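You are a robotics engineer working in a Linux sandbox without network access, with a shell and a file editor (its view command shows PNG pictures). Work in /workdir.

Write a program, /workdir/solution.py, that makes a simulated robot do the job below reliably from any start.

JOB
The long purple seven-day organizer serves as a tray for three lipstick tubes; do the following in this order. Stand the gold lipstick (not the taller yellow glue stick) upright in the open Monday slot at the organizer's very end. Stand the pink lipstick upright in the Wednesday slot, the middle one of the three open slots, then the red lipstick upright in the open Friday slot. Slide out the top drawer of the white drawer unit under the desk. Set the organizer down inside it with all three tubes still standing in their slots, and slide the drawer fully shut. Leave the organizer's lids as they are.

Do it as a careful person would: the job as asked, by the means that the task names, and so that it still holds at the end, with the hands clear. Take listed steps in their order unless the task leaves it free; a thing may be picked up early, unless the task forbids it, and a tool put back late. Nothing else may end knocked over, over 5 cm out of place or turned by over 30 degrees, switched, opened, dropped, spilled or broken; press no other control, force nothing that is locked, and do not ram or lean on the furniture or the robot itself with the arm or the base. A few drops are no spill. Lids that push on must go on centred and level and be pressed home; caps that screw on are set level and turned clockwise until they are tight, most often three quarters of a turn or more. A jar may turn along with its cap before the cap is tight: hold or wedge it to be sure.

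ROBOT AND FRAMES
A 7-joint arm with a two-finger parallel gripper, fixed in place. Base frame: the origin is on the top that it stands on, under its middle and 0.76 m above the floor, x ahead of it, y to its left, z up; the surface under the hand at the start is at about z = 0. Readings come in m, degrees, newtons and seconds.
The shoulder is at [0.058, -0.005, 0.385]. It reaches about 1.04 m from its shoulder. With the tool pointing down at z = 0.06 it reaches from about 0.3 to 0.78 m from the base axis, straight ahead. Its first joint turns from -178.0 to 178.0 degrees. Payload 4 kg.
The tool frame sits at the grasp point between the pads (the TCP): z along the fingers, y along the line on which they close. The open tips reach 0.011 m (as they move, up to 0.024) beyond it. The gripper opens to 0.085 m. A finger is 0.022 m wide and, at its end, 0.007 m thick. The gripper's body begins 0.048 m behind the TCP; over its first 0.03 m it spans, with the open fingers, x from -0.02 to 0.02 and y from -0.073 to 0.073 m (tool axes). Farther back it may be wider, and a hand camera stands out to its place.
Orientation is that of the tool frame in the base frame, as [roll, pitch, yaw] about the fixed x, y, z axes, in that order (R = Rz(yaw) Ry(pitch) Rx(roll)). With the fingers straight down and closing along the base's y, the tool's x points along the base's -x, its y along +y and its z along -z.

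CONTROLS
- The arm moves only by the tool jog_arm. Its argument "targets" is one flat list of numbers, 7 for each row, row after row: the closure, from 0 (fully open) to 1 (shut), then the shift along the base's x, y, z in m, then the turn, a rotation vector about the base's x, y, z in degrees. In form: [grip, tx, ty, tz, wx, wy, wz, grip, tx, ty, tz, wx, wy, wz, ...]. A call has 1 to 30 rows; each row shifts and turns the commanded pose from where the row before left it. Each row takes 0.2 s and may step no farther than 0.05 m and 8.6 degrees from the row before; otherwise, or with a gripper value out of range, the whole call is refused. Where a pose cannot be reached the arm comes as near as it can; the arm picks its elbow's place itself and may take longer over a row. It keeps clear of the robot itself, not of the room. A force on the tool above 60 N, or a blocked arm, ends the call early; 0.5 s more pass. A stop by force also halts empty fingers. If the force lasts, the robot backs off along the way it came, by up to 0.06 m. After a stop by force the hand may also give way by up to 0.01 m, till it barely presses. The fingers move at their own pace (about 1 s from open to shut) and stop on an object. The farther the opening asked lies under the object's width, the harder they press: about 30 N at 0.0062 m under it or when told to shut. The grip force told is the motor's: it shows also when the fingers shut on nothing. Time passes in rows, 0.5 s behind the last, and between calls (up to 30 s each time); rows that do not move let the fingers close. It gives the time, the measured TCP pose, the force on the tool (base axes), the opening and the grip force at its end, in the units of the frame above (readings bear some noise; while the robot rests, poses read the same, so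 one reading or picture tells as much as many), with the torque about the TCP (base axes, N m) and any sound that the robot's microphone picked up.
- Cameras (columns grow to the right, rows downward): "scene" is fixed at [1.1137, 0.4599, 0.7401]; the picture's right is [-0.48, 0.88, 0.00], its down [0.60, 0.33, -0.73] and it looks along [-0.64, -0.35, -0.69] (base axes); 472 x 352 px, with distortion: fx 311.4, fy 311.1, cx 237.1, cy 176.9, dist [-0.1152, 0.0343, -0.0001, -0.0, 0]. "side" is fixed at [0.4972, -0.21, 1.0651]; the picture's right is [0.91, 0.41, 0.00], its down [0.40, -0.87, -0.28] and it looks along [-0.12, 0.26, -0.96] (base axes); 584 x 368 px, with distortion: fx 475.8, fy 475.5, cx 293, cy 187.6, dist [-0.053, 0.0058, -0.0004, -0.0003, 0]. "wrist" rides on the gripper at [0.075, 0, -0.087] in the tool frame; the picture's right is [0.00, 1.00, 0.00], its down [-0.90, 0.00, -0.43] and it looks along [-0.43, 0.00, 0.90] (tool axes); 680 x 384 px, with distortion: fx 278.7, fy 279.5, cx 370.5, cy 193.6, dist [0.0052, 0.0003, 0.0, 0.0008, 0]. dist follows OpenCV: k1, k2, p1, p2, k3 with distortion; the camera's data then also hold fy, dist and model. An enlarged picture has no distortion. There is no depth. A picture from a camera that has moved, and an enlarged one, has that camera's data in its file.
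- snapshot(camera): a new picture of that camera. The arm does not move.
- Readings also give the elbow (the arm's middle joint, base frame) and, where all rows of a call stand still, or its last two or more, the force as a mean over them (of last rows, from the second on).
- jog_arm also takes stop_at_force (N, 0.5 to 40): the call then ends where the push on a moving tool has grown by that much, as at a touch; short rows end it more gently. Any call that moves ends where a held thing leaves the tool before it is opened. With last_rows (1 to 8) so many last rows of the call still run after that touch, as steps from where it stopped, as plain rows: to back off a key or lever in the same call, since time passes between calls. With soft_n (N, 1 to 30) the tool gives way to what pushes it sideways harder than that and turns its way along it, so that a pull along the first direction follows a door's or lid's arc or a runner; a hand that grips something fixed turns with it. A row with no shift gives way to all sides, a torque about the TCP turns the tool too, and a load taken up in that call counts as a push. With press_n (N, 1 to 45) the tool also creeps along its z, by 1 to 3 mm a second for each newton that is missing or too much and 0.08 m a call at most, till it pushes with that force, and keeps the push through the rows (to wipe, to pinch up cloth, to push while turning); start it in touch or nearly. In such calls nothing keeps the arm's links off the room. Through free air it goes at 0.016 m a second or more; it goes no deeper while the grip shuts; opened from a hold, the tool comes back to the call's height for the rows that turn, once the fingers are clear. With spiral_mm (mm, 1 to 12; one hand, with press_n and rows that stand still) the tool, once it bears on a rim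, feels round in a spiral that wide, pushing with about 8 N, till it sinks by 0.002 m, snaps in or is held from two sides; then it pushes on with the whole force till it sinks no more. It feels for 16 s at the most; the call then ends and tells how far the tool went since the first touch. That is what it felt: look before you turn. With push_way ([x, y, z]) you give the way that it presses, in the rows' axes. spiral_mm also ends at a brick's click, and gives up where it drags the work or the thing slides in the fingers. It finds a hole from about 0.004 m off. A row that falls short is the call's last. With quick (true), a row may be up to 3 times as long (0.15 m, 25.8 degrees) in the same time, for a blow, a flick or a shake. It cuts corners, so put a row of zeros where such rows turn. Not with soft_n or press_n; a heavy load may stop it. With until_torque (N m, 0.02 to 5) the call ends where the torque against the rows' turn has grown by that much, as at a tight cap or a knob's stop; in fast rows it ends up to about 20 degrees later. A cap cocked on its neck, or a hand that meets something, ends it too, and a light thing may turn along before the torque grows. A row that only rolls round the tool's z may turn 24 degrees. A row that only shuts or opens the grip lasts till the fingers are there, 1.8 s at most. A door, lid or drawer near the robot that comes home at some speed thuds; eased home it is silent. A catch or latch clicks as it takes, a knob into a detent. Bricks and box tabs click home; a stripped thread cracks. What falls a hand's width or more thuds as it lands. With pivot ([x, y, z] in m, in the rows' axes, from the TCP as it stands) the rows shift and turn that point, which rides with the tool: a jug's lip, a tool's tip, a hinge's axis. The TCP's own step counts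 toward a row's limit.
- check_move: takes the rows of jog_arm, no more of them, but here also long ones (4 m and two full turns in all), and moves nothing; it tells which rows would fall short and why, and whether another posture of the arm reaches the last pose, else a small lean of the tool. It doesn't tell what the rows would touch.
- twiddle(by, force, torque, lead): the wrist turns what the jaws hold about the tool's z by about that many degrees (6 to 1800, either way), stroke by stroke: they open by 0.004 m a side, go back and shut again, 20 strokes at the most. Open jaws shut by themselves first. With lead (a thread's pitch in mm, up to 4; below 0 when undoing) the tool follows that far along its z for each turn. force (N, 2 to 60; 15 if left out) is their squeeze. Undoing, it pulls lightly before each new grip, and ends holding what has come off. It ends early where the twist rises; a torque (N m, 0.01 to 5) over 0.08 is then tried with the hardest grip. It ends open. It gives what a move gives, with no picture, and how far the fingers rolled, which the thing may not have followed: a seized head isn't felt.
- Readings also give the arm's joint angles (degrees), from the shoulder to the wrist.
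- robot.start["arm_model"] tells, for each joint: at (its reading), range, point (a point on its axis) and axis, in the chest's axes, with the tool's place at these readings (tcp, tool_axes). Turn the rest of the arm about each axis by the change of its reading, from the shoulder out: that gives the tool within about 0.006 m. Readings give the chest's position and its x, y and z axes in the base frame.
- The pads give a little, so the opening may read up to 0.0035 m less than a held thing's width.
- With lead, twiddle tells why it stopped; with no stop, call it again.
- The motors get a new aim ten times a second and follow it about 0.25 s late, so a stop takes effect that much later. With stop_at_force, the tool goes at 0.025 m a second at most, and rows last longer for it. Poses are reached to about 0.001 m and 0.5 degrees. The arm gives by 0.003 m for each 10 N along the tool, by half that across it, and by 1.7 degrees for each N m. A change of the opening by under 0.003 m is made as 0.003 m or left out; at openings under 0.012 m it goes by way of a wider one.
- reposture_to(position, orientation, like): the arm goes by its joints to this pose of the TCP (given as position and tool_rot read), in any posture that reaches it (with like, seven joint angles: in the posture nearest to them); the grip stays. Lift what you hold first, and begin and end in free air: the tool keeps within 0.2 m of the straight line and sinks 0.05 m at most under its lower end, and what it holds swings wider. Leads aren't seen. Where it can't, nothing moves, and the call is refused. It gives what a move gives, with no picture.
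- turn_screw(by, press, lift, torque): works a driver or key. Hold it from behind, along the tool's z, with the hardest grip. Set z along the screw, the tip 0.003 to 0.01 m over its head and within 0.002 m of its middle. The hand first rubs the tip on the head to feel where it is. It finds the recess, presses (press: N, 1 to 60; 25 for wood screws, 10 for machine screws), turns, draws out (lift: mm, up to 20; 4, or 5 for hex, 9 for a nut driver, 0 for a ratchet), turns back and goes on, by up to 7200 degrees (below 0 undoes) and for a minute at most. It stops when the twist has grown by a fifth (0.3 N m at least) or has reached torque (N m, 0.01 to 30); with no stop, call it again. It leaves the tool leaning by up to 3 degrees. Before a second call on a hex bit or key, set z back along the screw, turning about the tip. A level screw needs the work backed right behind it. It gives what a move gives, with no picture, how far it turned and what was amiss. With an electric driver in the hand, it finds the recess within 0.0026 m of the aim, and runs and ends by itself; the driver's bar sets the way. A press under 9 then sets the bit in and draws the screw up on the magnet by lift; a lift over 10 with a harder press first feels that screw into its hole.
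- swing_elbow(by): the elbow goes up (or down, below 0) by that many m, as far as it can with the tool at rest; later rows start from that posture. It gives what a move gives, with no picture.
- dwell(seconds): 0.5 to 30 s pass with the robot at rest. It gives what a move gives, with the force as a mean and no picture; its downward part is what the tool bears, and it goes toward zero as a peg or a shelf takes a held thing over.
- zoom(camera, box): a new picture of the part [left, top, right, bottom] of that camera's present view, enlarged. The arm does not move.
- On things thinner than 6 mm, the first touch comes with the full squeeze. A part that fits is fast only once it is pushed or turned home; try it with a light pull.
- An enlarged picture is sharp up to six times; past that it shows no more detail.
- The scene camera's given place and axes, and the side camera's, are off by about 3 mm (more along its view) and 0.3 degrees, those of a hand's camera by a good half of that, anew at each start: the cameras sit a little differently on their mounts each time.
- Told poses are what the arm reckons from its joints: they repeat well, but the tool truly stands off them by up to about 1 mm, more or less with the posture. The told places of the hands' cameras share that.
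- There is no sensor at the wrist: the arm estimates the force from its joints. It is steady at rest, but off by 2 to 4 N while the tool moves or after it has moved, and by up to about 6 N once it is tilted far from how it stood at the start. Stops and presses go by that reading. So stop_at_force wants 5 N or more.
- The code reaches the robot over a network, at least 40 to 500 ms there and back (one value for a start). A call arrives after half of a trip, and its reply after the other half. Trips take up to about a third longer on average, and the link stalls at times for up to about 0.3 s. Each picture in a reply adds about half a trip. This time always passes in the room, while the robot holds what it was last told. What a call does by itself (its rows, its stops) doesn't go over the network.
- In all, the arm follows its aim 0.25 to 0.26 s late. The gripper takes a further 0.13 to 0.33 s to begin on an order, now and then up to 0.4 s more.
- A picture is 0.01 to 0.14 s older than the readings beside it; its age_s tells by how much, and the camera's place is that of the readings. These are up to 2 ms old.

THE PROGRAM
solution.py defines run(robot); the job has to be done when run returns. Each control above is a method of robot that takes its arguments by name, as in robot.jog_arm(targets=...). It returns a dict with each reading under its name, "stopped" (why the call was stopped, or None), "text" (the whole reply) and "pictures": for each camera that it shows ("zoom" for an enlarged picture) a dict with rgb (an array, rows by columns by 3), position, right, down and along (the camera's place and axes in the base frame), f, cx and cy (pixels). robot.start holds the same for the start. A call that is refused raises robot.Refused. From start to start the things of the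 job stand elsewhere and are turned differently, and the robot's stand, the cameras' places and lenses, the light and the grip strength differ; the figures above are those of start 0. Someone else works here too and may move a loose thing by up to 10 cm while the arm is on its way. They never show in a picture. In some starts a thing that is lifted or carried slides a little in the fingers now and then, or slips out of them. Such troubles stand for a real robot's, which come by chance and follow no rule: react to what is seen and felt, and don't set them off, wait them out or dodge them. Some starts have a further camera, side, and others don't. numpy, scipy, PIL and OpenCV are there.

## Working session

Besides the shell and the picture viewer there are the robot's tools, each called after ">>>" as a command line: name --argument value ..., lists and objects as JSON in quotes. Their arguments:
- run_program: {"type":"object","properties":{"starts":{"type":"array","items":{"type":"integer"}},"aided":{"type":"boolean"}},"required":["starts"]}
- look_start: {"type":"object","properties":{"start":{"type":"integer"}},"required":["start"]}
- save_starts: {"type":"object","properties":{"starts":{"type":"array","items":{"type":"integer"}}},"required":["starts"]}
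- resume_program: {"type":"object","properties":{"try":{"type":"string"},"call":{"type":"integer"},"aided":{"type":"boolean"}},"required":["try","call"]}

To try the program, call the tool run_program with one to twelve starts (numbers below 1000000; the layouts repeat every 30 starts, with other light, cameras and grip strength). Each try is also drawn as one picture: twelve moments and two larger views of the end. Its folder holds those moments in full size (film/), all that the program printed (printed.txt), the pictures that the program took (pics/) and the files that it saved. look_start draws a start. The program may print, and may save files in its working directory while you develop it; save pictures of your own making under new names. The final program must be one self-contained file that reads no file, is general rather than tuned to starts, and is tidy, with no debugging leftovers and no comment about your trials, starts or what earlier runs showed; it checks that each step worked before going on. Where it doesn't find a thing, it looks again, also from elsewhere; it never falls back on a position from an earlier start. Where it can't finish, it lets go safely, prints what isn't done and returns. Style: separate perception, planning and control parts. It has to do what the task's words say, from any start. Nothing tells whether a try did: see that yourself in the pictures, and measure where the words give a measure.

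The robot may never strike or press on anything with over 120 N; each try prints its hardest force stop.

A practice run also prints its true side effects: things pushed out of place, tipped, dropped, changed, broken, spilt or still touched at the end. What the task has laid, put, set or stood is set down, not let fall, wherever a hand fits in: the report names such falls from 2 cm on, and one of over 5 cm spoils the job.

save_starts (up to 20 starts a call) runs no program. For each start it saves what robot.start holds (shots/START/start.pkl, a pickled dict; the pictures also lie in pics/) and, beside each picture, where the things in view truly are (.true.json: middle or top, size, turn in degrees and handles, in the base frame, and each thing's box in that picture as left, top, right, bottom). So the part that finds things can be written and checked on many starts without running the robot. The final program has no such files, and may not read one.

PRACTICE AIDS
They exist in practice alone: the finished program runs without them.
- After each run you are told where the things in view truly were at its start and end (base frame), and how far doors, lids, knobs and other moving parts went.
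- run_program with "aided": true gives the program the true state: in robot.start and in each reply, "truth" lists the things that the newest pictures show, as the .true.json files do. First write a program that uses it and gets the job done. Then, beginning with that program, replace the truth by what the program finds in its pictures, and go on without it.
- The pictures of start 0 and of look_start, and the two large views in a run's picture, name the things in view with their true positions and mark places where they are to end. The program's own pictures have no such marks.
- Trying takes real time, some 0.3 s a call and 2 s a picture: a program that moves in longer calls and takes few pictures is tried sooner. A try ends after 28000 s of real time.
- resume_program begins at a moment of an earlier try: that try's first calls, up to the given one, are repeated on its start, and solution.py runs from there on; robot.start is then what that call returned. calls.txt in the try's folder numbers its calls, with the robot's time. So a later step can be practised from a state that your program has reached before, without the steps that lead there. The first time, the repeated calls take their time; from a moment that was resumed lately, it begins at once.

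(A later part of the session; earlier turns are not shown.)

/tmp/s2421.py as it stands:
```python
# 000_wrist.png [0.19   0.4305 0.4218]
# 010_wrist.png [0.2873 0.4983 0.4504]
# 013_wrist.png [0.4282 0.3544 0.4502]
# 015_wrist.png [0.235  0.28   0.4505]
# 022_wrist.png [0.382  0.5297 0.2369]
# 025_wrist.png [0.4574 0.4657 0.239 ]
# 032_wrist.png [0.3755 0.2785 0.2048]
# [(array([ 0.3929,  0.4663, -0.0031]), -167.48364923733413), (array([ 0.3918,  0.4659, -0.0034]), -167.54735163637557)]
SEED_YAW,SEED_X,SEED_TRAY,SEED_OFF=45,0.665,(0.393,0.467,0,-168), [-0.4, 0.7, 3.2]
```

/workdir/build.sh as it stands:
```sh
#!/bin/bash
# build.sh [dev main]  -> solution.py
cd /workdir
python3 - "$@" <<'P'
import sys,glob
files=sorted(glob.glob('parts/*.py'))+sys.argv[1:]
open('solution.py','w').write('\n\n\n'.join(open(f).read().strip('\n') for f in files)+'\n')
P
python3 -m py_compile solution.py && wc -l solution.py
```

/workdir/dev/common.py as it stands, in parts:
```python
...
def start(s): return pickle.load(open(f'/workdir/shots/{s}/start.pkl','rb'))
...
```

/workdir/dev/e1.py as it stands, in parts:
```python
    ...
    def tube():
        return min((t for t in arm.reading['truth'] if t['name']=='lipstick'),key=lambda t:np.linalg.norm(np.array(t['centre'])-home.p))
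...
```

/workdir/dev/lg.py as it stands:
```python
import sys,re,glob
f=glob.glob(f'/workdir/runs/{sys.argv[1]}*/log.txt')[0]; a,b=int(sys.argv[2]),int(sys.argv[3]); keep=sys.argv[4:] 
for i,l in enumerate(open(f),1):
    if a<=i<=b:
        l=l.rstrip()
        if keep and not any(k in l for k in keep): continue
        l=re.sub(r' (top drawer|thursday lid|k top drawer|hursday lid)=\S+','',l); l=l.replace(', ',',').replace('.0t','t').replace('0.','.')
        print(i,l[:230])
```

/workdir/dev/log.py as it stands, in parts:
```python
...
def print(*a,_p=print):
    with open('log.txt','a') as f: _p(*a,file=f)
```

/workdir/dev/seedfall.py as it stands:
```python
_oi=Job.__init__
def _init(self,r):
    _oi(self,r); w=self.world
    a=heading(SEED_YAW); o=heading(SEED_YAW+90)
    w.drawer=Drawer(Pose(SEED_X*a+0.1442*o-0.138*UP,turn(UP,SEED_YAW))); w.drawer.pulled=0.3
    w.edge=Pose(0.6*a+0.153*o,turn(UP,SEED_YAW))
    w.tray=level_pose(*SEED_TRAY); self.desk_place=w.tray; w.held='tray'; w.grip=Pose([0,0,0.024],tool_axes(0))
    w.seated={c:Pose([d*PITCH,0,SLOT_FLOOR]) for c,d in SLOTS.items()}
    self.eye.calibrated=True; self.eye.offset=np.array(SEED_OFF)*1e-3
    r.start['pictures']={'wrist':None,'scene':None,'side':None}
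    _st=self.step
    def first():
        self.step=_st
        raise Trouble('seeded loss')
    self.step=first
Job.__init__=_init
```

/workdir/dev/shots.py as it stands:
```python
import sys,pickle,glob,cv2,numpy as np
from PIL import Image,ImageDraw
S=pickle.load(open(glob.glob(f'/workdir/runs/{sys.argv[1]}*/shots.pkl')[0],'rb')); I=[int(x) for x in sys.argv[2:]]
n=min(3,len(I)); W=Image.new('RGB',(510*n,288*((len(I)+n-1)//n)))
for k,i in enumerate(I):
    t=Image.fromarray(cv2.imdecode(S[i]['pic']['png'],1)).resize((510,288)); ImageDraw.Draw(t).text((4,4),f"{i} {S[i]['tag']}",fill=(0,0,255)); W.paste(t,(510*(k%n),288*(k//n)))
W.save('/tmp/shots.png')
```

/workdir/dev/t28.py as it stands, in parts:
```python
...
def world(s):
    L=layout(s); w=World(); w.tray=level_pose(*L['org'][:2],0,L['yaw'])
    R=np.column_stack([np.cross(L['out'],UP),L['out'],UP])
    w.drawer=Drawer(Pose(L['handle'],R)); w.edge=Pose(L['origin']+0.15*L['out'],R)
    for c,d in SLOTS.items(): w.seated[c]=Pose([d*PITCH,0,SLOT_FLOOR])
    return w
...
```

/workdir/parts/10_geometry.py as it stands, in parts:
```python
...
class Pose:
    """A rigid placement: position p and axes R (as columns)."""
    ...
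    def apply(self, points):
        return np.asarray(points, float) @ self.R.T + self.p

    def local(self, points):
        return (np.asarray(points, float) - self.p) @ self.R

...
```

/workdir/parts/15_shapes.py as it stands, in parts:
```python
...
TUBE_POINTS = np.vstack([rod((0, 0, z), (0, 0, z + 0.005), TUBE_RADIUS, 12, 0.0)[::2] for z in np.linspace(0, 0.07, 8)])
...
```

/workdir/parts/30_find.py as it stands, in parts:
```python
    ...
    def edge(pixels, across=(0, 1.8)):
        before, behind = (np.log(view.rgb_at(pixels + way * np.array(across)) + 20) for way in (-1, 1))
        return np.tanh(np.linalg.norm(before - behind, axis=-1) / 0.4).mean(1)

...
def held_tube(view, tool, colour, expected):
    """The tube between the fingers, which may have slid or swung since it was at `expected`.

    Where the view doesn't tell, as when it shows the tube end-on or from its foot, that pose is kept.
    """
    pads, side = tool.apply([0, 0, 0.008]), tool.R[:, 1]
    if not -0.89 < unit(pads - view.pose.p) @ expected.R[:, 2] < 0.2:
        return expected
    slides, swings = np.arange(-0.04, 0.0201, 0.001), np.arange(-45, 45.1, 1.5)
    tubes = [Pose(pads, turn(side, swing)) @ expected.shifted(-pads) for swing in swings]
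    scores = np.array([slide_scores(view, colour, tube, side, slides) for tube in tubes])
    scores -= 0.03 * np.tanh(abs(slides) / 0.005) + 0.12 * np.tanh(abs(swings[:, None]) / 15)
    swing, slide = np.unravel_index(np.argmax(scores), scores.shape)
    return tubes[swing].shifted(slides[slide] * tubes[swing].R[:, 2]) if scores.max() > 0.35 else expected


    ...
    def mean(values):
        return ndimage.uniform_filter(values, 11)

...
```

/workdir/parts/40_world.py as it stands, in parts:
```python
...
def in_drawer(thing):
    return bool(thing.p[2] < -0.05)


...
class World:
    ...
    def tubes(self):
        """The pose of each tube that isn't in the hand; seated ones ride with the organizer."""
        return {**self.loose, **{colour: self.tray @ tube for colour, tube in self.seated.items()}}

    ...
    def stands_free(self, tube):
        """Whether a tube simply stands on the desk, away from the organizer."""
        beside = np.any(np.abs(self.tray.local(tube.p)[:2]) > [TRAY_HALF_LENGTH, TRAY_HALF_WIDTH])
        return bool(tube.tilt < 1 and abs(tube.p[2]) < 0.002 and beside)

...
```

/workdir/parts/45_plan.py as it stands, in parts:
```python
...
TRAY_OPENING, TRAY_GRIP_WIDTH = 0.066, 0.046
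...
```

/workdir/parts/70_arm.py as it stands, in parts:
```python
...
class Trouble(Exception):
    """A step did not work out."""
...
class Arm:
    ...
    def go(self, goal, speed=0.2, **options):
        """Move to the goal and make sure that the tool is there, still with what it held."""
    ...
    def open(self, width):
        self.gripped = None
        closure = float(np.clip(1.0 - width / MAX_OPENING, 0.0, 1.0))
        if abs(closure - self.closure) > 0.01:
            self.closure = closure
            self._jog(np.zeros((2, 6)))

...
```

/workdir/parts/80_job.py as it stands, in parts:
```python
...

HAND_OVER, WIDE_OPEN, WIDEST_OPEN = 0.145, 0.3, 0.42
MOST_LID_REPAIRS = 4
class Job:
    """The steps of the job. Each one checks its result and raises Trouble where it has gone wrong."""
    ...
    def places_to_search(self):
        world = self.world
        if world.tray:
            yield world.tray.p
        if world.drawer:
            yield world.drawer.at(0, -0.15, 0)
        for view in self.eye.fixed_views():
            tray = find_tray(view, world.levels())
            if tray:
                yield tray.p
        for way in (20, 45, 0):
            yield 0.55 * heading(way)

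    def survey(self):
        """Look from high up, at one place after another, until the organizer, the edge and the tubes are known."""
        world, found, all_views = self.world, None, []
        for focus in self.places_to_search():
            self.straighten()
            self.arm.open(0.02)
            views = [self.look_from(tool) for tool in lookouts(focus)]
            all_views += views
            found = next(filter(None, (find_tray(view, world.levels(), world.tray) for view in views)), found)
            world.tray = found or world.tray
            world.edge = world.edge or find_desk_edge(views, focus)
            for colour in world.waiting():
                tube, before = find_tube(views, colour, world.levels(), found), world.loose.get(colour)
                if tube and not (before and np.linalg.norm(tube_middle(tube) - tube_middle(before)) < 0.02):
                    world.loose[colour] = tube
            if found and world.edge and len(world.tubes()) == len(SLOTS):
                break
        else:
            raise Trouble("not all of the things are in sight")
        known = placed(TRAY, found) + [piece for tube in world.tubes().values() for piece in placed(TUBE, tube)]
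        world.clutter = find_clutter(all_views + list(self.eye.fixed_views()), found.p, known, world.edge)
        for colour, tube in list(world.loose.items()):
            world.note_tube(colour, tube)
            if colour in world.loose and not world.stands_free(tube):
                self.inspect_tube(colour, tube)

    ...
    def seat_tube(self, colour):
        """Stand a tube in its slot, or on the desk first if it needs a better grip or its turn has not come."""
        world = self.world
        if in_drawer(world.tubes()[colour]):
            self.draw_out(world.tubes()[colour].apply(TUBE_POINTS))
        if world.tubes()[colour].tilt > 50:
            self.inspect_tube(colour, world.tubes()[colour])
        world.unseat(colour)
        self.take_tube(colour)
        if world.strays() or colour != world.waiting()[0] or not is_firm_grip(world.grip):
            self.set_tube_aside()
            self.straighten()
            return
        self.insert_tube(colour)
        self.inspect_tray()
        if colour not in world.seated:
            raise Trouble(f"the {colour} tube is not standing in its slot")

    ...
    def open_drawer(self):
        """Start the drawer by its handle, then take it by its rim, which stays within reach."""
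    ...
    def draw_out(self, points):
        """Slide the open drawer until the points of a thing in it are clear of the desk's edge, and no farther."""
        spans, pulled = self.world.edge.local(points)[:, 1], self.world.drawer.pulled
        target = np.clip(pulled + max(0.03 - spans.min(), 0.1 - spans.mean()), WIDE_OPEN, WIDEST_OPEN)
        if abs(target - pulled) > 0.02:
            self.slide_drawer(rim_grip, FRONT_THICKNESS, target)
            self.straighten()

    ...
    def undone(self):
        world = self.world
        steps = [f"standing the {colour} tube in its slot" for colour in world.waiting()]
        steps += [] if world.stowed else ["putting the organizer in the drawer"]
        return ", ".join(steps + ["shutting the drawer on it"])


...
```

```bash
cd /workdir && python3 dev/lg.py 077 297 322 PIC held_ find_ follow '##' set_tube_aside\< | cut -c1-200; python3 dev/lg.py 077 323 420 find_tube cap_first | cut -c1-120; grep -c leant runs/077*/log.txt; N=$(python3 dev/lg.py 077 312 322 PIC | awk '{print $3}' | tr '\n' ' '); python3 dev/shots.py 077 $N
```

```text
297   PIC 48  TRUE lips[.484,.485,.037]y-81t0 lips[.215,.685,-.156]y-156t90 lips[.247,.583,-.196]y-134t90 pill[.394,.466,.01]y-168t0
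298     held_tube ['pink'] ([201.1,715.0,-155.6] y-65.1 t89.1) .3s
299 728 set_tube_aside<seat_tube 12 [.2158,.6651,.092] [163,-28,122] F [1,0,0] w .0211 21 [64,58,-15,90,44,3,6]
300 732 set_tube_aside<seat_tube 16 [.2096,.3393,.0925] [179,60,98] F [-1,-1,0] w .0211 21 [75,77,-10,63,24,101,6]
301   PIC 49  TRUE lips[.484,.485,.037]y-81t0 lips[.213,.315,.073]y116t1 lips[.247,.583,-.196]y-134t90 pill[.394,.466,.01]y-168t0
302     held_tube ['pink'] ([215.2,304.6,71.6] y-98.4 t28.2) .4s
303 735 set_tube_aside<seat_tube 12 [.2117,.3251,.0558] [180,32,99] F [0,-1,1] w .0211 20 [67,60,-14,94,27,60,1]
304 737 set_tube_aside<seat_tube 23 [.2115,.3243,.0512] [-180,32,99] F [0,-1,0] w .0204 18 [67,61,-14,94,28,60,1] ['stopped in row 5: the force on the tool changed by as much as was aske']
308   PIC 50  TRUE lips[.484,.485,.037]y-81t0 lips[.213,.312,.011]y-171t90 lips[.247,.583,-.196]y-134t90 pill[.394,.466,.01]y-168t0
309     follow_tube ['pink'] None .3s
320   PIC 51  TRUE lips[.484,.485,.037]y-81t0 lips[.213,.312,.011]y-171t90 lips[.247,.583,-.196]y-134t90 pill[.394,.466,.01]y-168t0
321     follow_tube ['pink'] None .2s
322 ## Trouble: the pink tube is not where it was
353     find_tube ['pink'] None 2.2s
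354     find_tube ['red'] ([275.3,553.5,-195.2] y.0 t9.0) 2.4s
367     find_tube ['pink'] ([219.3,27.0,1.8] y.0 t9.0) 3.7s
368     find_tube ['red'] ([275.4,552.7,-195.2] y.0 t9.0) 2.6s
379     find_tube ['red'] ([275.8,553.6,-195.2] y.0 t9.0) 2.9s
380     cap_first  ([223.0,606.8,-196.0] y-45.2 t89.3) .0s
390     find_tube ['pink'] ([22.4,27.7,1.8] y.0 t9.0) 2.8s
391     cap_first  ([206.5,344.6,11.8] y10.8 t9.1) .0s
402     find_tube ['pink'] ([22.6,27.6,1.8] y.0 t9.0) 2.8s
403     cap_first  ([206.5,344.2,1.4] y-79.1 t89.6) .0s
0
```

View /tmp/shots.png

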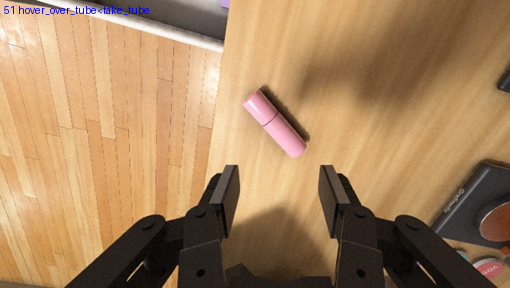

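```bash
cd /workdir && python3 - <<'P'
def sub(f,a,b,n=1):
    s=open(f).read(); assert s.count(a)==n,(f,a,s.count(a)); open(f,'w').write(s.replace(a,b))
J='parts/80_job.py'; F='parts/30_find.py'
sub(F,'expected.R[:, 2] < 0.2:','expected.R[:, 2] < 0.05:')
sub(J,'0.145, 0.3, 0.42','0.145, 0.3, 0.435')
sub(J,'''        target = np.clip(pulled + max(0.03 - spans.min(), 0.1 - spans.mean()), WIDE_OPEN, WIDEST_OPEN)
''','''        least = WIDE_OPEN if self.world.stowed else HAND_OVER
        target = np.clip(pulled + max(0.03 - spans.min(), 0.1 - spans.mean()), least, WIDEST_OPEN)
''')
sub(J,'''        world, found, all_views = self.world, None, []
''','''        world, found, all_views = self.world, None, []
        if self.tray_fell and world.drawer.pulled < WIDE_OPEN:
            self.open_drawer()
''')
sub(J,"            if colour in world.loose and not world.stands_free(tube):","            if colour in world.loose and not (world.stands_free(tube) or in_drawer(tube)):")
sub(J,"        if world.tubes()[colour].tilt > 50:\n","        if in_drawer(tube) or tube.tilt > 50:\n")
sub(J,'''        world = self.world
        if in_drawer(world.tubes()[colour]):
            self.draw_out(world.tubes()[colour].apply(TUBE_POINTS))
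''','''        world, tube = self.world, self.world.tubes()[colour]
        if in_drawer(tube):
            self.draw_out(tube.apply(TUBE_POINTS))
''')
sub(J,"steps += [] if world.stowed else","steps += [] if world.stowed and not self.tray_fell else")
P
./build.sh /tmp/s2421.py dev/seedfall.py dev/wrap.py; grep -nE " 11(89|9[0-3])\.[0-9] s" runs/077*/calls.txt
```

```text
1958 solution.py
702:702 1189.7 s jog_arm
703:703 1191.2 s dwell
704:704 1192.6 s jog_arm
```

>>> resume_program --try "077_start2421" --call 702 --aided true

```text
start 2421: the program ran to its end; ended at 1796 s after 340 calls; force stops 0; side effects: pill week was dropped, not set down; pill organizer was let fall 22 cm into its place; picture: runs/078_start2421/film.png
truly, at the start (base frame, m): lipstick middle [0.311, 0.24, 0.033], turned 45.0 degrees; pill organizer Monday cell top [0.484, 0.487, 0.004], turned -168.0 degrees; lipstick middle [0.431, 0.346, 0.033], turned 45.0 degrees; pill organizer Wednesday cell top [0.424, 0.473, 0.004], turned -168.0 degrees; lipstick middle [0.233, 0.29, 0.033], turned 45.0 degrees; pill organizer Friday cell top [0.363, 0.46, 0.004], turned -168.0 degrees; desk top drawer middle [0.563, 0.378, -0.171], slid to 0.0 (shut 0.0, open 0.447); pill organizer middle [0.393, 0.467, 0.01], turned -168.0 degrees; pill organizer friday lid middle [0.37, 0.427, 0.039], turned to 125.0 degrees (shut 0.0, open 125.0); pill organizer sunday lid middle [0.302, 0.449, 0.022], turned to -0.0 degrees (shut 0.0, open 125.0); lipstick cap middle [0.233, 0.29, 0.052], turned 45.0 degrees; pill organizer saturday lid middle [0.332, 0.456, 0.022], turned to -0.0 degrees (shut 0.0, open 125.0); lipstick cap middle [0.431, 0.346, 0.052], turned 45.0 degrees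; pill organizer wednesday lid middle [0.431, 0.44, 0.039], turned to 125.0 degrees (shut 0.0, open 125.0); pill organizer thursday lid middle [0.393, 0.47, 0.022], turned to -0.0 degrees (shut 0.0, open 125.0); lipstick cap middle [0.311, 0.24, 0.052], turned 45.0 degrees
truly, at the end (base frame, m): lipstick middle [0.49, 0.44, -0.169], turned 125.0 degrees; lipstick middle [0.445, 0.398, -0.169], turned -138.0 degrees; lipstick middle [0.401, 0.356, -0.169], turned -68.0 degrees; desk top drawer middle [0.563, 0.378, -0.171], slid to 0.0 (shut 0.0, open 0.447); pill organizer middle [0.423, 0.376, -0.196], turned -135.0 degrees; lipstick cap middle [0.401, 0.356, -0.151], turned -68.0 degrees; lipstick cap middle [0.445, 0.398, -0.151], turned -138.0 degrees; eraser middle [0.538, 0.551, 0.006], turned -105.0 degrees; crumpled paper middle [0.525, 0.633, 0.023], turned 85.0 degrees; pill organizer saturday lid middle [0.377, 0.334, -0.184], turned to -0.0 degrees (shut 0.0, open 125.0); pill organizer thursday lid middle [0.421, 0.378, -0.184], turned to -0.0 degrees (shut 0.0, open 125.0); pill organizer sunday lid middle [0.356, 0.312, -0.184], turned to -0.0 degrees (shut 0.0, open 125.0); lipstick cap middle [0.49, 0.44, -0.151], turned 124.0 degrees; pill organizer tuesday lid middle [0.465, 0.422, -0.184], turned to -0.0 degrees (shut 0.0, open 125.0); pill organizer friday lid middle [0.426, 0.33, -0.167], turned to 125.0 degrees (shut 0.0, open 125.0); pill organizer wednesday lid middle [0.469, 0.374, -0.167], turned to 125.0 degrees (shut 0.0, open 125.0)
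truly, parts that move: desk top drawer slides from 0 (shut) to 447 (open) mm: 0 at the start, 0 to 365.4 on the way, 0 at the end; pill organizer friday lid turns from 0 (shut) to 125 (open) degrees: 125 at the start, 123.9 to 125 on the way, 125 at the end; pill organizer sunday lid turns from 0 (shut) to 125 (open) degrees: -0 at the start, -0 to -0 on the way, -0 at the end; pill organizer saturday lid turns from 0 (shut) to 125 (open) degrees: -0 at the start, -0 to -0 on the way, -0 at the end; pill organizer wednesday lid turns from 0 (shut) to 125 (open) degrees: 125 at the start, 125 to 125 on the way, 125 at the end; pill organizer thursday lid turns from 0 (shut) to 125 (open) degrees: -0 at the start, -0 to 20.1 on the way, -0 at the end; pill organizer tuesday lid turns from 0 (shut) to 125 (open) degrees: -0 at the start, -0 to -0 on the way, -0 at the end; pill organizer monday lid turns from 0 (shut) to 125 (open) degrees: 125 at the start, 125 to 125 on the way, 125 at the end
Trouble: seeded loss
The job is done.
```

```bash
cd /workdir; awk '{print NR,$2}' runs/078*/log.txt | grep -E "insert_tube|set_tube_aside|take_tray|set_tray_down|slide_drawer|latch_lid|lower_lid" | sed 's/_NEAR.*//;s/_CLUT.*//' | grep -vE "release|hover|lower_tube|grip_tray" | uniq -f1 | tr '\n' ' '; echo; python3 dev/lg.py 078 1 8 PIC | cut -c1-200; python3 dev/lg.py 078 1 2000 "set_tray_down" leant heard | cut -c1-200 | tail -14
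```

```text
47 take_tray<fetch_tray 50 set_tray_down<fetch_tray 108 set_tube_aside<seat_tube 208 insert_tube<seat_tube 331 take_tray 334 set_tray_down 356 latch_lid<mend_lid 376 slide_drawer<close_drawer 
5   PIC 0  TRUE lips[.273,.638,-.173]y-16t48 lips[.24,.602,-.17]y-142t36 lips[.169,.564,-.17]y-159t37 pill[.205,.59,-.196]y-136t0
2 1193 let_go<recover 11 [.2055,.591,.1614] [-179,0,45] F [0,-1,-2] w .0461 0 [79,54,6,68,-7,59,-26] ['heard: thud,thud']
50 1282 set_tray_down<fetch_tray 15 [.2021,.5913,.0546] [180,0,44] F [0,0,-3] w .0461 30 [80,63,7,69,-8,48,-27]
51 1286 set_tray_down<fetch_tray 17 [.3927,.4691,.0548] [-180,0,12] F [1,0,-2] w .0461 30 [61,60,12,78,-17,44,-31]
54 1290 set_tray_down<fetch_tray 23 [.3932,.4701,.0262] [-180,0,12] F [-1,-1,-2] w .0456 30 [60,63,12,78,-17,41,-30] ['stopped in row 16: the force on the tool changed by as much as was ask']
55 1292 release_tray<set_tray_down_NEAR0 2 [.3932,.4701,.0262] [-180,0,12] F [0,-1,-1] w .066 0 [60,63,12,77,-17,41,-30]
56 1294 release_tray<set_tray_down_NEAR0 11 [.3927,.4701,.1256] [-180,0,12] F [0,1,-2] w .066 0 [61,53,13,78,-15,51,-32]
334 1674 set_tray_down 16 [.2065,.5912,.0547] [-180,0,45] F [0,1,-3] w .0456 30 [79,63,6,70,-7,47,-26]
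335 1677 set_tray_down 15 [.2068,.5919,-.1524] [180,-1,45] F [0,0,-2] w .0456 30 [79,86,6,57,-10,36,-26]
338 1681 set_tray_down 23 [.2066,.5917,-.1766] [180,-1,45] F [0,0,-1] w .0456 30 [79,90,6,54,-10,36,-26] ['stopped in row 14: the force on the tool changed by as much as was ask']
339 1682 release_tray<set_tray_down_NEAR0 2 [.207,.5915,-.1771] [180,0,45] F [0,0,-1] w .0665 0 [79,90,6,54,-10,37,-26]
340 1685 release_tray<set_tray_down_NEAR2 11 [.2063,.5912,-.0774] [180,0,45] F [0,-1,-2] w .0665 0 [79,77,6,64,-9,39,-26]
362 1716 latch_lid<mend_lid 4 [.2077,.5919,-.1765] [180,-1,45] F [0,3,22] w .0456 30 [78,90,5,55,-7,35,-27] ['heard: click']
400 1786 slide_drawer<close_drawer 28 [.3442,.5522,-.1338] [120,-35,91] F [-3,1,-1] w .0108 30 [98,102,16,71,95,50,-124] ['heard: thud','stopped in row 15: the force on the tool changed by as much as 
```

```bash
cd /workdir && ./build.sh dev/wrap.py
```

```text
1929 solution.py
```

>>> run_program --starts '[2421,906]' --aided true

```text
start 2421: the program ran to its end; ended at 345 s after 205 calls; force stops 0; side effects: none; picture: runs/079_start2421/film.png
truly, at the start (base frame, m): lipstick middle [0.311, 0.24, 0.033], turned 45.0 degrees; pill organizer Monday cell top [0.484, 0.487, 0.004], turned -168.0 degrees; lipstick middle [0.431, 0.346, 0.033], turned 45.0 degrees; pill organizer Wednesday cell top [0.424, 0.473, 0.004], turned -168.0 degrees; lipstick middle [0.233, 0.29, 0.033], turned 45.0 degrees; pill organizer Friday cell top [0.363, 0.46, 0.004], turned -168.0 degrees; desk top drawer middle [0.563, 0.378, -0.171], slid to 0.0 (shut 0.0, open 0.447); pill organizer middle [0.393, 0.467, 0.01], turned -168.0 degrees; pill organizer friday lid middle [0.37, 0.427, 0.039], turned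 to 125.0 degrees (shut 0.0, open 125.0); pill organizer sunday lid middle [0.302, 0.449, 0.022], turned to -0.0 degrees (shut 0.0, open 125.0); lipstick cap middle [0.233, 0.29, 0.052], turned 45.0 degrees; pill organizer saturday lid middle [0.332, 0.456, 0.022], turned to -0.0 degrees (shut 0.0, open 125.0); lipstick cap middle [0.431, 0.346, 0.052], turned 45.0 degrees; pill organizer wednesday lid middle [0.431, 0.44, 0.039], turned to 125.0 degrees (shut 0.0, open 125.0); pill organizer thursday lid middle [0.393, 0.47, 0.022], turned to -0.0 degrees (shut 0.0, open 125.0); lipstick cap middle [0.311, 0.24, 0.052], turned 45.0 degrees
truly, at the end (base frame, m): lipstick middle [0.488, 0.443, -0.169], turned 153.0 degrees; lipstick middle [0.401, 0.356, -0.169], turned 138.0 degrees; desk top drawer middle [0.563, 0.378, -0.171], slid to 0.0 (shut 0.0, open 0.447); pill organizer middle [0.423, 0.377, -0.196], turned -135.0 degrees; lipstick cap middle [0.401, 0.356, -0.151], turned 138.0 degrees; lipstick cap middle [0.447, 0.401, -0.151], turned 138.0 degrees; eraser middle [0.538, 0.551, 0.006], turned -105.0 degrees; pill organizer saturday lid middle [0.377, 0.335, -0.184], turned to -0.0 degrees (shut 0.0, open 125.0); crumpled paper middle [0.525, 0.633, 0.023], turned 85.0 degrees; pill organizer thursday lid middle [0.421, 0.379, -0.184], turned to 0.0 degrees (shut 0.0, open 125.0); pill organizer sunday lid middle [0.355, 0.313, -0.184], turned to -0.0 degrees (shut 0.0, open 125.0); lipstick cap middle [0.488, 0.443, -0.151], turned 153.0 degrees; pill organizer tuesday lid middle [0.465, 0.423, -0.184], turned to -0.0 degrees (shut 0.0, open 125.0); pill organizer friday lid middle [0.425, 0.331, -0.167], turned to 125.0 degrees (shut 0.0, open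 125.0); pill organizer wednesday lid middle [0.469, 0.375, -0.167], turned to 125.0 degrees (shut 0.0, open 125.0); pill organizer monday lid middle [0.513, 0.419, -0.167], turned to 125.0 degrees (shut 0.0, open 125.0)
truly, parts that move: desk top drawer slides from 0 (shut) to 447 (open) mm: 0 at the start, 0 to 299.8 on the way, 0 at the end; pill organizer friday lid turns from 0 (shut) to 125 (open) degrees: 125 at the start, 125 to 125 on the way, 125 at the end; pill organizer sunday lid turns from 0 (shut) to 125 (open) degrees: -0 at the start, -0 to -0 on the way, -0 at the end; pill organizer saturday lid turns from 0 (shut) to 125 (open) degrees: -0 at the start, -0 to -0 on the way, -0 at the end; pill organizer wednesday lid turns from 0 (shut) to 125 (open) degrees: 125 at the start, 125 to 125 on the way, 125 at the end; pill organizer thursday lid turns from 0 (shut) to 125 (open) degrees: -0 at the start, -0 to 0.1 on the way, 0 at the end; seal embosser lever turns from 0 (shut) to 7 (open) degrees: -0 at the start, -0 to -0 on the way, -0 at the end; badge press lever turns from 0 (shut) to 21 (open) degrees: -0 at the start, -0 to -0 on the way, -0 at the end
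The job is done.

start 906: the program ran to its end; ended at 427 s after 242 calls; force stops 0; side effects: none; picture: runs/079_start906/film.png
truly, at the start (base frame, m): lipstick middle [0.49, -0.05, 0.033], turned 0.0 degrees; pill organizer Monday cell top [0.763, 0.122, 0.004], turned -108.0 degrees; lipstick middle [0.65, -0.06, 0.033], turned 0.0 degrees; pill organizer Wednesday cell top [0.744, 0.063, 0.004], turned -108.0 degrees; lipstick middle [0.47, 0.04, 0.033], turned 0.0 degrees; pill organizer Friday cell top [0.726, 0.003, 0.004], turned -108.0 degrees; desk top drawer middle [0.765, -0.13, -0.171], slid to 0.0 (shut 0.0, open 0.447); pill organizer middle [0.735, 0.033, 0.01], turned -108.0 degrees; lipstick cap middle [0.47, 0.04, 0.052], turned 0.0 degrees; lipstick cap middle [0.49, -0.05, 0.052], turned 0.0 degrees
truly, at the end (base frame, m): desk top drawer middle [0.765, -0.13, -0.171], slid to -0.0 (shut 0.0, open 0.447); pill organizer middle [0.665, -0.03, -0.196], turned 180.0 degrees; lipstick cap middle [0.634, -0.031, -0.151], turned -88.0 degrees; lipstick cap middle [0.696, -0.033, -0.151], turned -87.0 degrees; eraser middle [0.87, 0.01, 0.006], turned -150.0 degrees; pill organizer saturday lid middle [0.603, -0.027, -0.184], turned to -0.0 degrees (shut 0.0, open 125.0); crumpled paper middle [0.919, 0.076, 0.023], turned 40.0 degrees; pill organizer thursday lid middle [0.665, -0.027, -0.184], turned to -0.0 degrees (shut 0.0, open 125.0); pill organizer sunday lid middle [0.572, -0.026, -0.184], turned to -0.0 degrees (shut 0.0, open 125.0); lipstick cap middle [0.758, -0.031, -0.151], turned -134.0 degrees; pill organizer tuesday lid middle [0.727, -0.027, -0.184], turned to -0.0 degrees (shut 0.0,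 open 125.0); pill organizer friday lid middle [0.634, -0.064, -0.167], turned to 125.0 degrees (shut 0.0, open 125.0); pill organizer wednesday lid middle [0.696, -0.064, -0.167], turned to 125.0 degrees (shut 0.0, open 125.0); pill organizer monday lid middle [0.758, -0.064, -0.167], turned to 125.0 degrees (shut 0.0, open 125.0); blank coaster middle [0.72, -0.14, 0.003], turned 0.0 degrees; seal embosser lever middle [0.58, -0.168, 0.046], turned to -0.0 degrees (shut 0.0, open 7.0)
truly, parts that move: desk top drawer slides from 0 (shut) to 447 (open) mm: 0 at the start, 0 to 301.2 on the way, -0 at the end; pill organizer tuesday lid turns from 0 (shut) to 125 (open) degrees: -0 at the start, -0 to -0 on the way, -0 at the end; pill organizer wednesday lid turns from 0 (shut) to 125 (open) degrees: 125 at the start, 125 to 125 on the way, 125 at the end; pill organizer monday lid turns from 0 (shut) to 125 (open) degrees: 125 at the start, 125 to 125 on the way, 125 at the end; pill organizer thursday lid turns from 0 (shut) to 125 (open) degrees: -0 at the start, -0 to 12 on the way, -0 at the end; pill organizer friday lid turns from 0 (shut) to 125 (open) degrees: 125 at the start, 125 to 125 on the way, 125 at the end; seal embosser lever turns from 0 (shut) to 7 (open) degrees: -0 at the start, -0 to -0 on the way, -0 at the end; badge press lever turns from 0 (shut) to 21 (open) degrees: -0 at the start, -0 to -0 on the way, -0 at the end
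The job is done.
```

```bash
cd /workdir && cat > dev/drop.py <<'P'
_std=Job.set_tray_down
def _drop(self,spot):
    Job.set_tray_down=_std
    arm,w=self.arm,self.world
    d=[0.015,0.04,0.07][int(abs(arm.robot.start['position'][0])*1e4)%3]; print('drop at',d)
    goal=spot.p*[1,1,0]+arm.aim.p*[0,0,1]
    a,b=w.edge.local(arm.aim.p)[1],w.edge.local(goal)[1]
    arm.go(Pose(arm.aim.p+(goal-arm.aim.p)*(d-a)/(b-a),arm.aim.R),0.08)
    arm.open(0.055); arm.gripped=TRAY_GRIP_WIDTH
    raise Trouble('harness drop')
Job.set_tray_down=_drop
P
./build.sh dev/drop.py dev/wrap.py
```

```text
1942 solution.py
```

>>> run_program --starts '[2402,2410,2423]' --aided true

```text
start 2402: the program ran to its end; ended at 1182 s after 515 calls; force stops 0; side effects: lipstick tipped; lipstick tipped; gold lipstick tipped; pill week was dropped, not set down; pill organizer was let fall 23 cm into its place; picture: runs/080_start2402/film.png
truly, at the start (base frame, m): lipstick middle [0.44, -0.05, 0.033], turned 0.0 degrees; pill organizer Monday cell top [0.502, 0.074, 0.004], turned 7.0 degrees; lipstick middle [0.6, -0.06, 0.033], turned 0.0 degrees; pill organizer Wednesday cell top [0.563, 0.082, 0.004], turned 7.0 degrees; lipstick middle [0.42, 0.04, 0.033], turned 0.0 degrees; pill organizer Friday cell top [0.625, 0.09, 0.004], turned 7.0 degrees; desk top drawer middle [0.715, -0.13, -0.171], slid to 0.0 (shut 0.0, open 0.447); pill organizer middle [0.594, 0.086, 0.01], turned 7.0 degrees; pill organizer monday lid middle [0.497, 0.108, 0.039], turned to 125.0 degrees (shut 0.0, open 125.0); pill organizer wednesday lid middle [0.559, 0.116, 0.039], turned to 125.0 degrees (shut 0.0, open 125.0); pill organizer friday lid middle [0.62, 0.124, 0.039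], turned to 125.0 degrees (shut 0.0, open 125.0); pill organizer tuesday lid middle [0.533, 0.075, 0.022], turned to -0.0 degrees (shut 0.0, open 125.0); lipstick cap middle [0.42, 0.04, 0.052], turned 0.0 degrees; pill organizer thursday lid middle [0.594, 0.083, 0.022], turned to -0.0 degrees (shut 0.0, open 125.0); pill organizer saturday lid middle [0.656, 0.091, 0.022], turned to -0.0 degrees (shut 0.0, open 125.0); pill organizer sunday lid middle [0.687, 0.095, 0.022], turned to -0.0 degrees (shut 0.0, open 125.0)
truly, at the end (base frame, m): lipstick middle [0.482, 0.28, -0.196], turned 178.0 degrees; pill organizer Monday cell top [0.517, 0.218, -0.196], turned -1.0 degrees; lipstick middle [0.552, 0.291, -0.196], turned -18.0 degrees; pill organizer Wednesday cell top [0.579, 0.217, -0.196], turned -1.0 degrees; lipstick middle [0.6, 0.344, -0.196], turned 146.0 degrees; pill organizer Friday cell top [0.641, 0.215, -0.196], turned -1.0 degrees; desk top drawer middle [0.715, 0.17, -0.171], slid to 0.2999 (shut 0.0, open 0.447); pill organizer middle [0.61, 0.218, -0.191], turned -1.0 degrees; desk pedestal drawer1 top [0.715, 0.107, -0.206], turned 180.0 degrees; glue stick cap middle [0.495, 0.124, -0.13], turned 178.0 degrees; crumpled paper middle [0.869, 0.076, 0.023], turned 40.0 degrees; eraser middle [0.82, 0.01, 0.006], turned -150.0 degrees; pill organizer friday lid middle [0.642, 0.257, -0.171], turned to 117.0 degrees (shut 0.0, open 125.0); pill organizer wednesday lid middle [0.58, 0.259, -0.172], turned to 120.0 degrees (shut 0.0, open 125.0); pill organizer thursday lid middle [0.61, 0.219, -0.178], turned to -0.0 degrees (shut 0.0, open 125.0); pill organizer saturday lid middle [0.672, 0.217, -0.178], turned to -0.0 degrees (shut 0.0,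 open 125.0)
truly, parts that move: desk top drawer slides from 0 (shut) to 447 (open) mm: 0 at the start, 0 to 299.9 on the way, 299.9 at the end; pill organizer monday lid turns from 0 (shut) to 125 (open) degrees: 125 at the start, 119.9 to 125 on the way, 120.1 at the end; pill organizer wednesday lid turns from 0 (shut) to 125 (open) degrees: 125 at the start, 119.8 to 125 on the way, 120 at the end; pill organizer friday lid turns from 0 (shut) to 125 (open) degrees: 125 at the start, 116.9 to 125 on the way, 117 at the end; pill organizer tuesday lid turns from 0 (shut) to 125 (open) degrees: -0 at the start, -0 to -0 on the way, -0 at the end; pill organizer thursday lid turns from 0 (shut) to 125 (open) degrees: -0 at the start, -0 to -0 on the way, -0 at the end; pill organizer saturday lid turns from 0 (shut) to 125 (open) degrees: -0 at the start, -0 to -0 on the way, -0 at the end; pill organizer sunday lid turns from 0 (shut) to 125 (open) degrees: -0 at the start, -0 to -0 on the way, -0 at the end
drop at 0.07
Trouble: harness drop
Trouble: the organizer has slid in the fingers
Trouble: the organizer has slid in the fingers
Trouble: the hand did not get to [ 0.607  0.209 -0.183]: stopped in row 20: the force on the tool changed by as much as was asked; the commanded pose now lies on the row's line, as far along as the tool got
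Trouble: the hand did not get to [ 0.607  0.209 -0.183]: stopped in row 20: the force on the tool changed by as much as was asked; the commanded pose now lies on the row's line, as far along as the tool got
Trouble: the hand did not get to [ 0.607  0.209 -0.183]: stopped in row 20: the force on the tool changed by as much as was asked; the commanded pose now lies on the row's line, as far along as the tool got
Trouble: the organizer has slid in the fingers
Trouble: the hand did not get to [ 0.605  0.216 -0.182]: stopped in row 19: the force on the tool changed by as much as was asked; the commanded pose now lies on the row's line, as far along as the tool got
Trouble: the hand did not get to [ 0.605  0.216 -0.183]: stopped in row 20: the force on the tool changed by as much as was asked; the commanded pose now lies on the row's line, as far along as the tool got
Trouble: the organizer has slid in the fingers
Trouble: the organizer has slid in the fingers
Not done: standing the gold tube in its slot, standing the pink tube in its slot, standing the red tube in its slot, putting the organizer in the drawer, shutting the drawer on it.

start 2410: the program ran to its end; ended at 1013 s after 489 calls; force stops 0; side effects: lipstick tipped; lipstick tipped; gold lipstick tipped; pill week was dropped, not set down; pill organizer was let fall 16 cm into its place; picture: runs/080_start2410/film.png
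truly, at the start (base frame, m): lipstick middle [0.39, -0.05, 0.033], turned 0.0 degrees; pill organizer Monday cell top [0.71, 0.099, 0.004], turned -168.0 degrees; lipstick middle [0.55, -0.06, 0.033], turned 0.0 degrees; pill organizer Wednesday cell top [0.649, 0.086, 0.004], turned -168.0 degrees; lipstick middle [0.37, 0.04, 0.033], turned 0.0 degrees; pill organizer Friday cell top [0.589, 0.074, 0.004], turned -168.0 degrees; desk top drawer middle [0.665, -0.13, -0.171], slid to 0.0 (shut 0.0, open 0.447); pill organizer middle [0.619, 0.08, 0.01], turned -168.0 degrees; pill organizer sunday lid middle [0.527, 0.064, 0.022], turned to -0.0 degrees (shut 0.0, open 125.0); pill organizer saturday lid middle [0.558, 0.07, 0.022], turned to -0.0 degrees (shut 0.0, open 125.0); pill organizer friday lid middle [0.596, 0.04, 0.039], turned to 125.0 degrees (shut 0.0, open 125.0); pill organizer thursday lid middle [0.618, 0.083, 0.022], turned to -0.0 degrees (shut 0.0, open 125.0); lipstick cap middle [0.37, 0.04, 0.052], turned 0.0 degrees; pill organizer wednesday lid middle [0.656, 0.053, 0.039], turned to 125.0 degrees (shut 0.0, open 125.0); pill organizer tuesday lid middle [0.679, 0.096, 0.022], turned to -0.0 degrees (shut 0.0, open 125.0); lipstick cap middle [0.55, -0.06, 0.052], turned 0.0 degrees
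truly, at the end (base frame, m): lipstick middle [0.667, 0.229, -0.196], turned 7.0 degrees; pill organizer Monday cell top [0.711, 0.099, 0.004], turned -168.0 degrees; lipstick middle [0.587, 0.178, -0.196], turned -166.0 degrees; pill organizer Wednesday cell top [0.65, 0.086, 0.004], turned -168.0 degrees; lipstick middle [0.521, 0.178, -0.196], turned -141.0 degrees; pill organizer Friday cell top [0.589, 0.074, 0.004], turned -168.0 degrees; desk top drawer middle [0.665, 0.048, -0.171], slid to 0.1786 (shut 0.0, open 0.447); pill organizer middle [0.62, 0.08, 0.01], turned -168.0 degrees; pill organizer tuesday lid middle [0.68, 0.095, 0.022], turned to -0.0 degrees (shut 0.0, open 125.0); pill organizer thursday lid middle [0.619, 0.083, 0.022], turned to 0.1 degrees (shut 0.0, open 125.0); pill organizer monday lid middle [0.717, 0.066, 0.04], turned to 124.1 degrees (shut 0.0, open 125.0); pill organizer wednesday lid middle [0.657, 0.053, 0.039], turned to 124.8 degrees (shut 0.0, open 125.0); pill organizer friday lid middle [0.596, 0.042, 0.04], turned to 121.8 degrees (shut 0.0, open 125.0); pill organizer saturday lid middle [0.558, 0.071, 0.022], turned to -0.0 degrees (shut 0.0, open 125.0); pill organizer sunday lid middle [0.528, 0.064, 0.022], turned to -0.0 degrees (shut 0.0, open 125.0); crumpled paper middle [0.819, 0.076, 0.023], turned 40.0 degrees
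truly, parts that move: desk top drawer slides from 0 (shut) to 447 (open) mm: 0 at the start, 0 to 300.2 on the way, 178.6 at the end; pill organizer sunday lid turns from 0 (shut) to 125 (open) degrees: -0 at the start, -0 to -0 on the way, -0 at the end; pill organizer saturday lid turns from 0 (shut) to 125 (open) degrees: -0 at the start, -0 to -0 on the way, -0 at the end; pill organizer friday lid turns from 0 (shut) to 125 (open) degrees: 125 at the start, 121.7 to 125 on the way, 121.8 at the end; pill organizer thursday lid turns from 0 (shut) to 125 (open) degrees: -0 at the start, -0 to 0.1 on the way, 0.1 at the end; pill organizer wednesday lid turns from 0 (shut) to 125 (open) degrees: 125 at the start, 124.8 to 125 on the way, 124.8 at the end; pill organizer tuesday lid turns from 0 (shut) to 125 (open) degrees: -0 at the start, -0 to -0 on the way, -0 at the end; seal embosser lever turns from 0 (shut) to 7 (open) degrees: -0 at the start, -0 to -0 on the way, -0 at the end
drop at 0.015
Trouble: harness drop
Trouble: the hand did not get to [ 0.555  0.227 -0.182]: stopped in row 19: the force on the tool changed by as much as was asked; the commanded pose now lies on the row's line, as far along as the tool got
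Trouble: there is no clear way to the gold tube
Trouble: there is no clear way to the gold tube
Trouble: there is no clear way to the gold tube
Trouble: there is no clear way to the gold tube
Trouble: there is no clear way to the gold tube
Trouble: there is no clear way to the gold tube
Trouble: there is no clear way to the gold tube
Trouble: there is no clear way to the gold tube
Trouble: there is no clear way to the gold tube
Not done: standing the gold tube in its slot, standing the pink tube in its slot, standing the red tube in its slot, putting the organizer in the drawer, shutting the drawer on it.

start 2423: the program ran to its end; ended at 900 s after 405 calls; force stops 0; side effects: lipstick tipped; glue stick tipped; lipstick tipped; gold lipstick tipped; pill week tipped; glue stick was pushed out of place; picture: runs/080_start2423/film.png
truly, at the start (base frame, m): lipstick middle [0.49, -0.05, 0.033], turned 0.0 degrees; pill organizer Monday cell top [0.551, 0.104, 0.004], turned -1.0 degrees; lipstick middle [0.65, -0.06, 0.033], turned 0.0 degrees; pill organizer Wednesday cell top [0.613, 0.103, 0.004], turned -1.0 degrees; lipstick middle [0.47, 0.04, 0.033], turned 0.0 degrees; pill organizer Friday cell top [0.675, 0.103, 0.004], turned -1.0 degrees; desk top drawer middle [0.765, -0.13, -0.171], slid to 0.0 (shut 0.0, open 0.447); pill organizer middle [0.644, 0.103, 0.01], turned -1.0 degrees; pill organizer monday lid middle [0.551, 0.138, 0.039], turned to 125.0 degrees (shut 0.0, open 125.0); pill organizer wednesday lid middle [0.613, 0.137, 0.039], turned to 125.0 degrees (shut 0.0, open 125.0); lipstick cap middle [0.47, 0.04, 0.052], turned 0.0 degrees; pill organizer tuesday lid middle [0.582, 0.101, 0.022], turned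 to -0.0 degrees (shut 0.0, open 125.0); pill organizer friday lid middle [0.675, 0.137, 0.039], turned to 125.0 degrees (shut 0.0, open 125.0); pill organizer thursday lid middle [0.644, 0.1, 0.022], turned to -0.0 degrees (shut 0.0, open 125.0); lipstick cap middle [0.49, -0.05, 0.052], turned 0.0 degrees; pill organizer saturday lid middle [0.706, 0.099, 0.022], turned to -0.0 degrees (shut 0.0, open 125.0)
truly, at the end (base frame, m): lipstick middle [0.629, 0.381, -0.196], turned 61.0 degrees; pill organizer Monday cell top [0.548, 0.239, -0.176], turned -2.0 degrees; lipstick middle [0.65, 0.312, -0.196], turned 149.0 degrees; pill organizer Wednesday cell top [0.61, 0.236, -0.176], turned -2.0 degrees; lipstick middle [0.778, 0.313, -0.196], turned -4.0 degrees; pill organizer Friday cell top [0.672, 0.233, -0.176], turned -2.0 degrees; desk top drawer middle [0.765, 0.191, -0.171], slid to 0.3215 (shut 0.0, open 0.447); pill organizer middle [0.641, 0.231, -0.181], turned -2.0 degrees; desk pedestal drawer1 top [0.765, 0.129, -0.206], turned 180.0 degrees; pill organizer wednesday lid middle [0.608, 0.188, -0.186], turned to 125.0 degrees (shut 0.0, open 125.0); pill organizer friday lid middle [0.67, 0.186, -0.186], turned to 125.0 degrees (shut 0.0, open 125.0); crumpled paper middle [0.919, 0.076, 0.023], turned 40.0 degrees; pill organizer thursday lid middle [0.641, 0.227, -0.192], turned to -0.0 degrees (shut 0.0, open 125.0); eraser middle [0.87, 0.01, 0.006], turned -150.0 degrees; pill organizer tuesday lid middle [0.579, 0.23, -0.192], turned to -0.0 degrees (shut 0.0, open 125.0); pill organizer saturday lid middle [0.703, 0.224, -0.192], turned to -0.0 degrees (shut 0.0, open 125.0)
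truly, parts that move: desk top drawer slides from 0 (shut) to 447 (open) mm: 0 at the start, 0 to 321.5 on the way, 321.5 at the end; pill organizer monday lid turns from 0 (shut) to 125 (open) degrees: 125 at the start, 118.7 to 125 on the way, 120.8 at the end; pill organizer wednesday lid turns from 0 (shut) to 125 (open) degrees: 125 at the start, 125 to 125 on the way, 125 at the end; pill organizer tuesday lid turns from 0 (shut) to 125 (open) degrees: -0 at the start, -0 to -0 on the way, -0 at the end; pill organizer friday lid turns from 0 (shut) to 125 (open) degrees: 125 at the start, 125 to 125 on the way, 125 at the end; pill organizer thursday lid turns from 0 (shut) to 125 (open) degrees: -0 at the start, -0 to -0 on the way, -0 at the end; pill organizer saturday lid turns from 0 (shut) to 125 (open) degrees: -0 at the start, -0 to -0 on the way, -0 at the end; badge press lever turns from 0 (shut) to 21 (open) degrees: -0 at the start, -0 to -0 on the way, -0 at the end
drop at 0.015
Trouble: harness drop
Trouble: there is no room for the hand at [ 0.642  0.188 -0.08 ]
Trouble: there is no room for the hand at [ 0.642  0.189 -0.08 ]
Trouble: there is no room for the hand at [ 0.642  0.188 -0.08 ]
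Trouble: there is no room for the hand at [ 0.642  0.189 -0.079]
Trouble: the organizer has slid in the fingers
Trouble: there is no room for the hand at [ 0.64   0.204 -0.082]
Trouble: there is no room for the hand at [ 0.64   0.205 -0.08 ]
Trouble: there is no room for the hand at [ 0.64   0.205 -0.079]
Trouble: there is no room for the hand at [ 0.64   0.205 -0.082]
Trouble: the organizer has slid in the fingers
Not done: standing the gold tube in its slot, standing the pink tube in its slot, standing the red tube in its slot, putting the organizer in the drawer, shutting the drawer on it.
```

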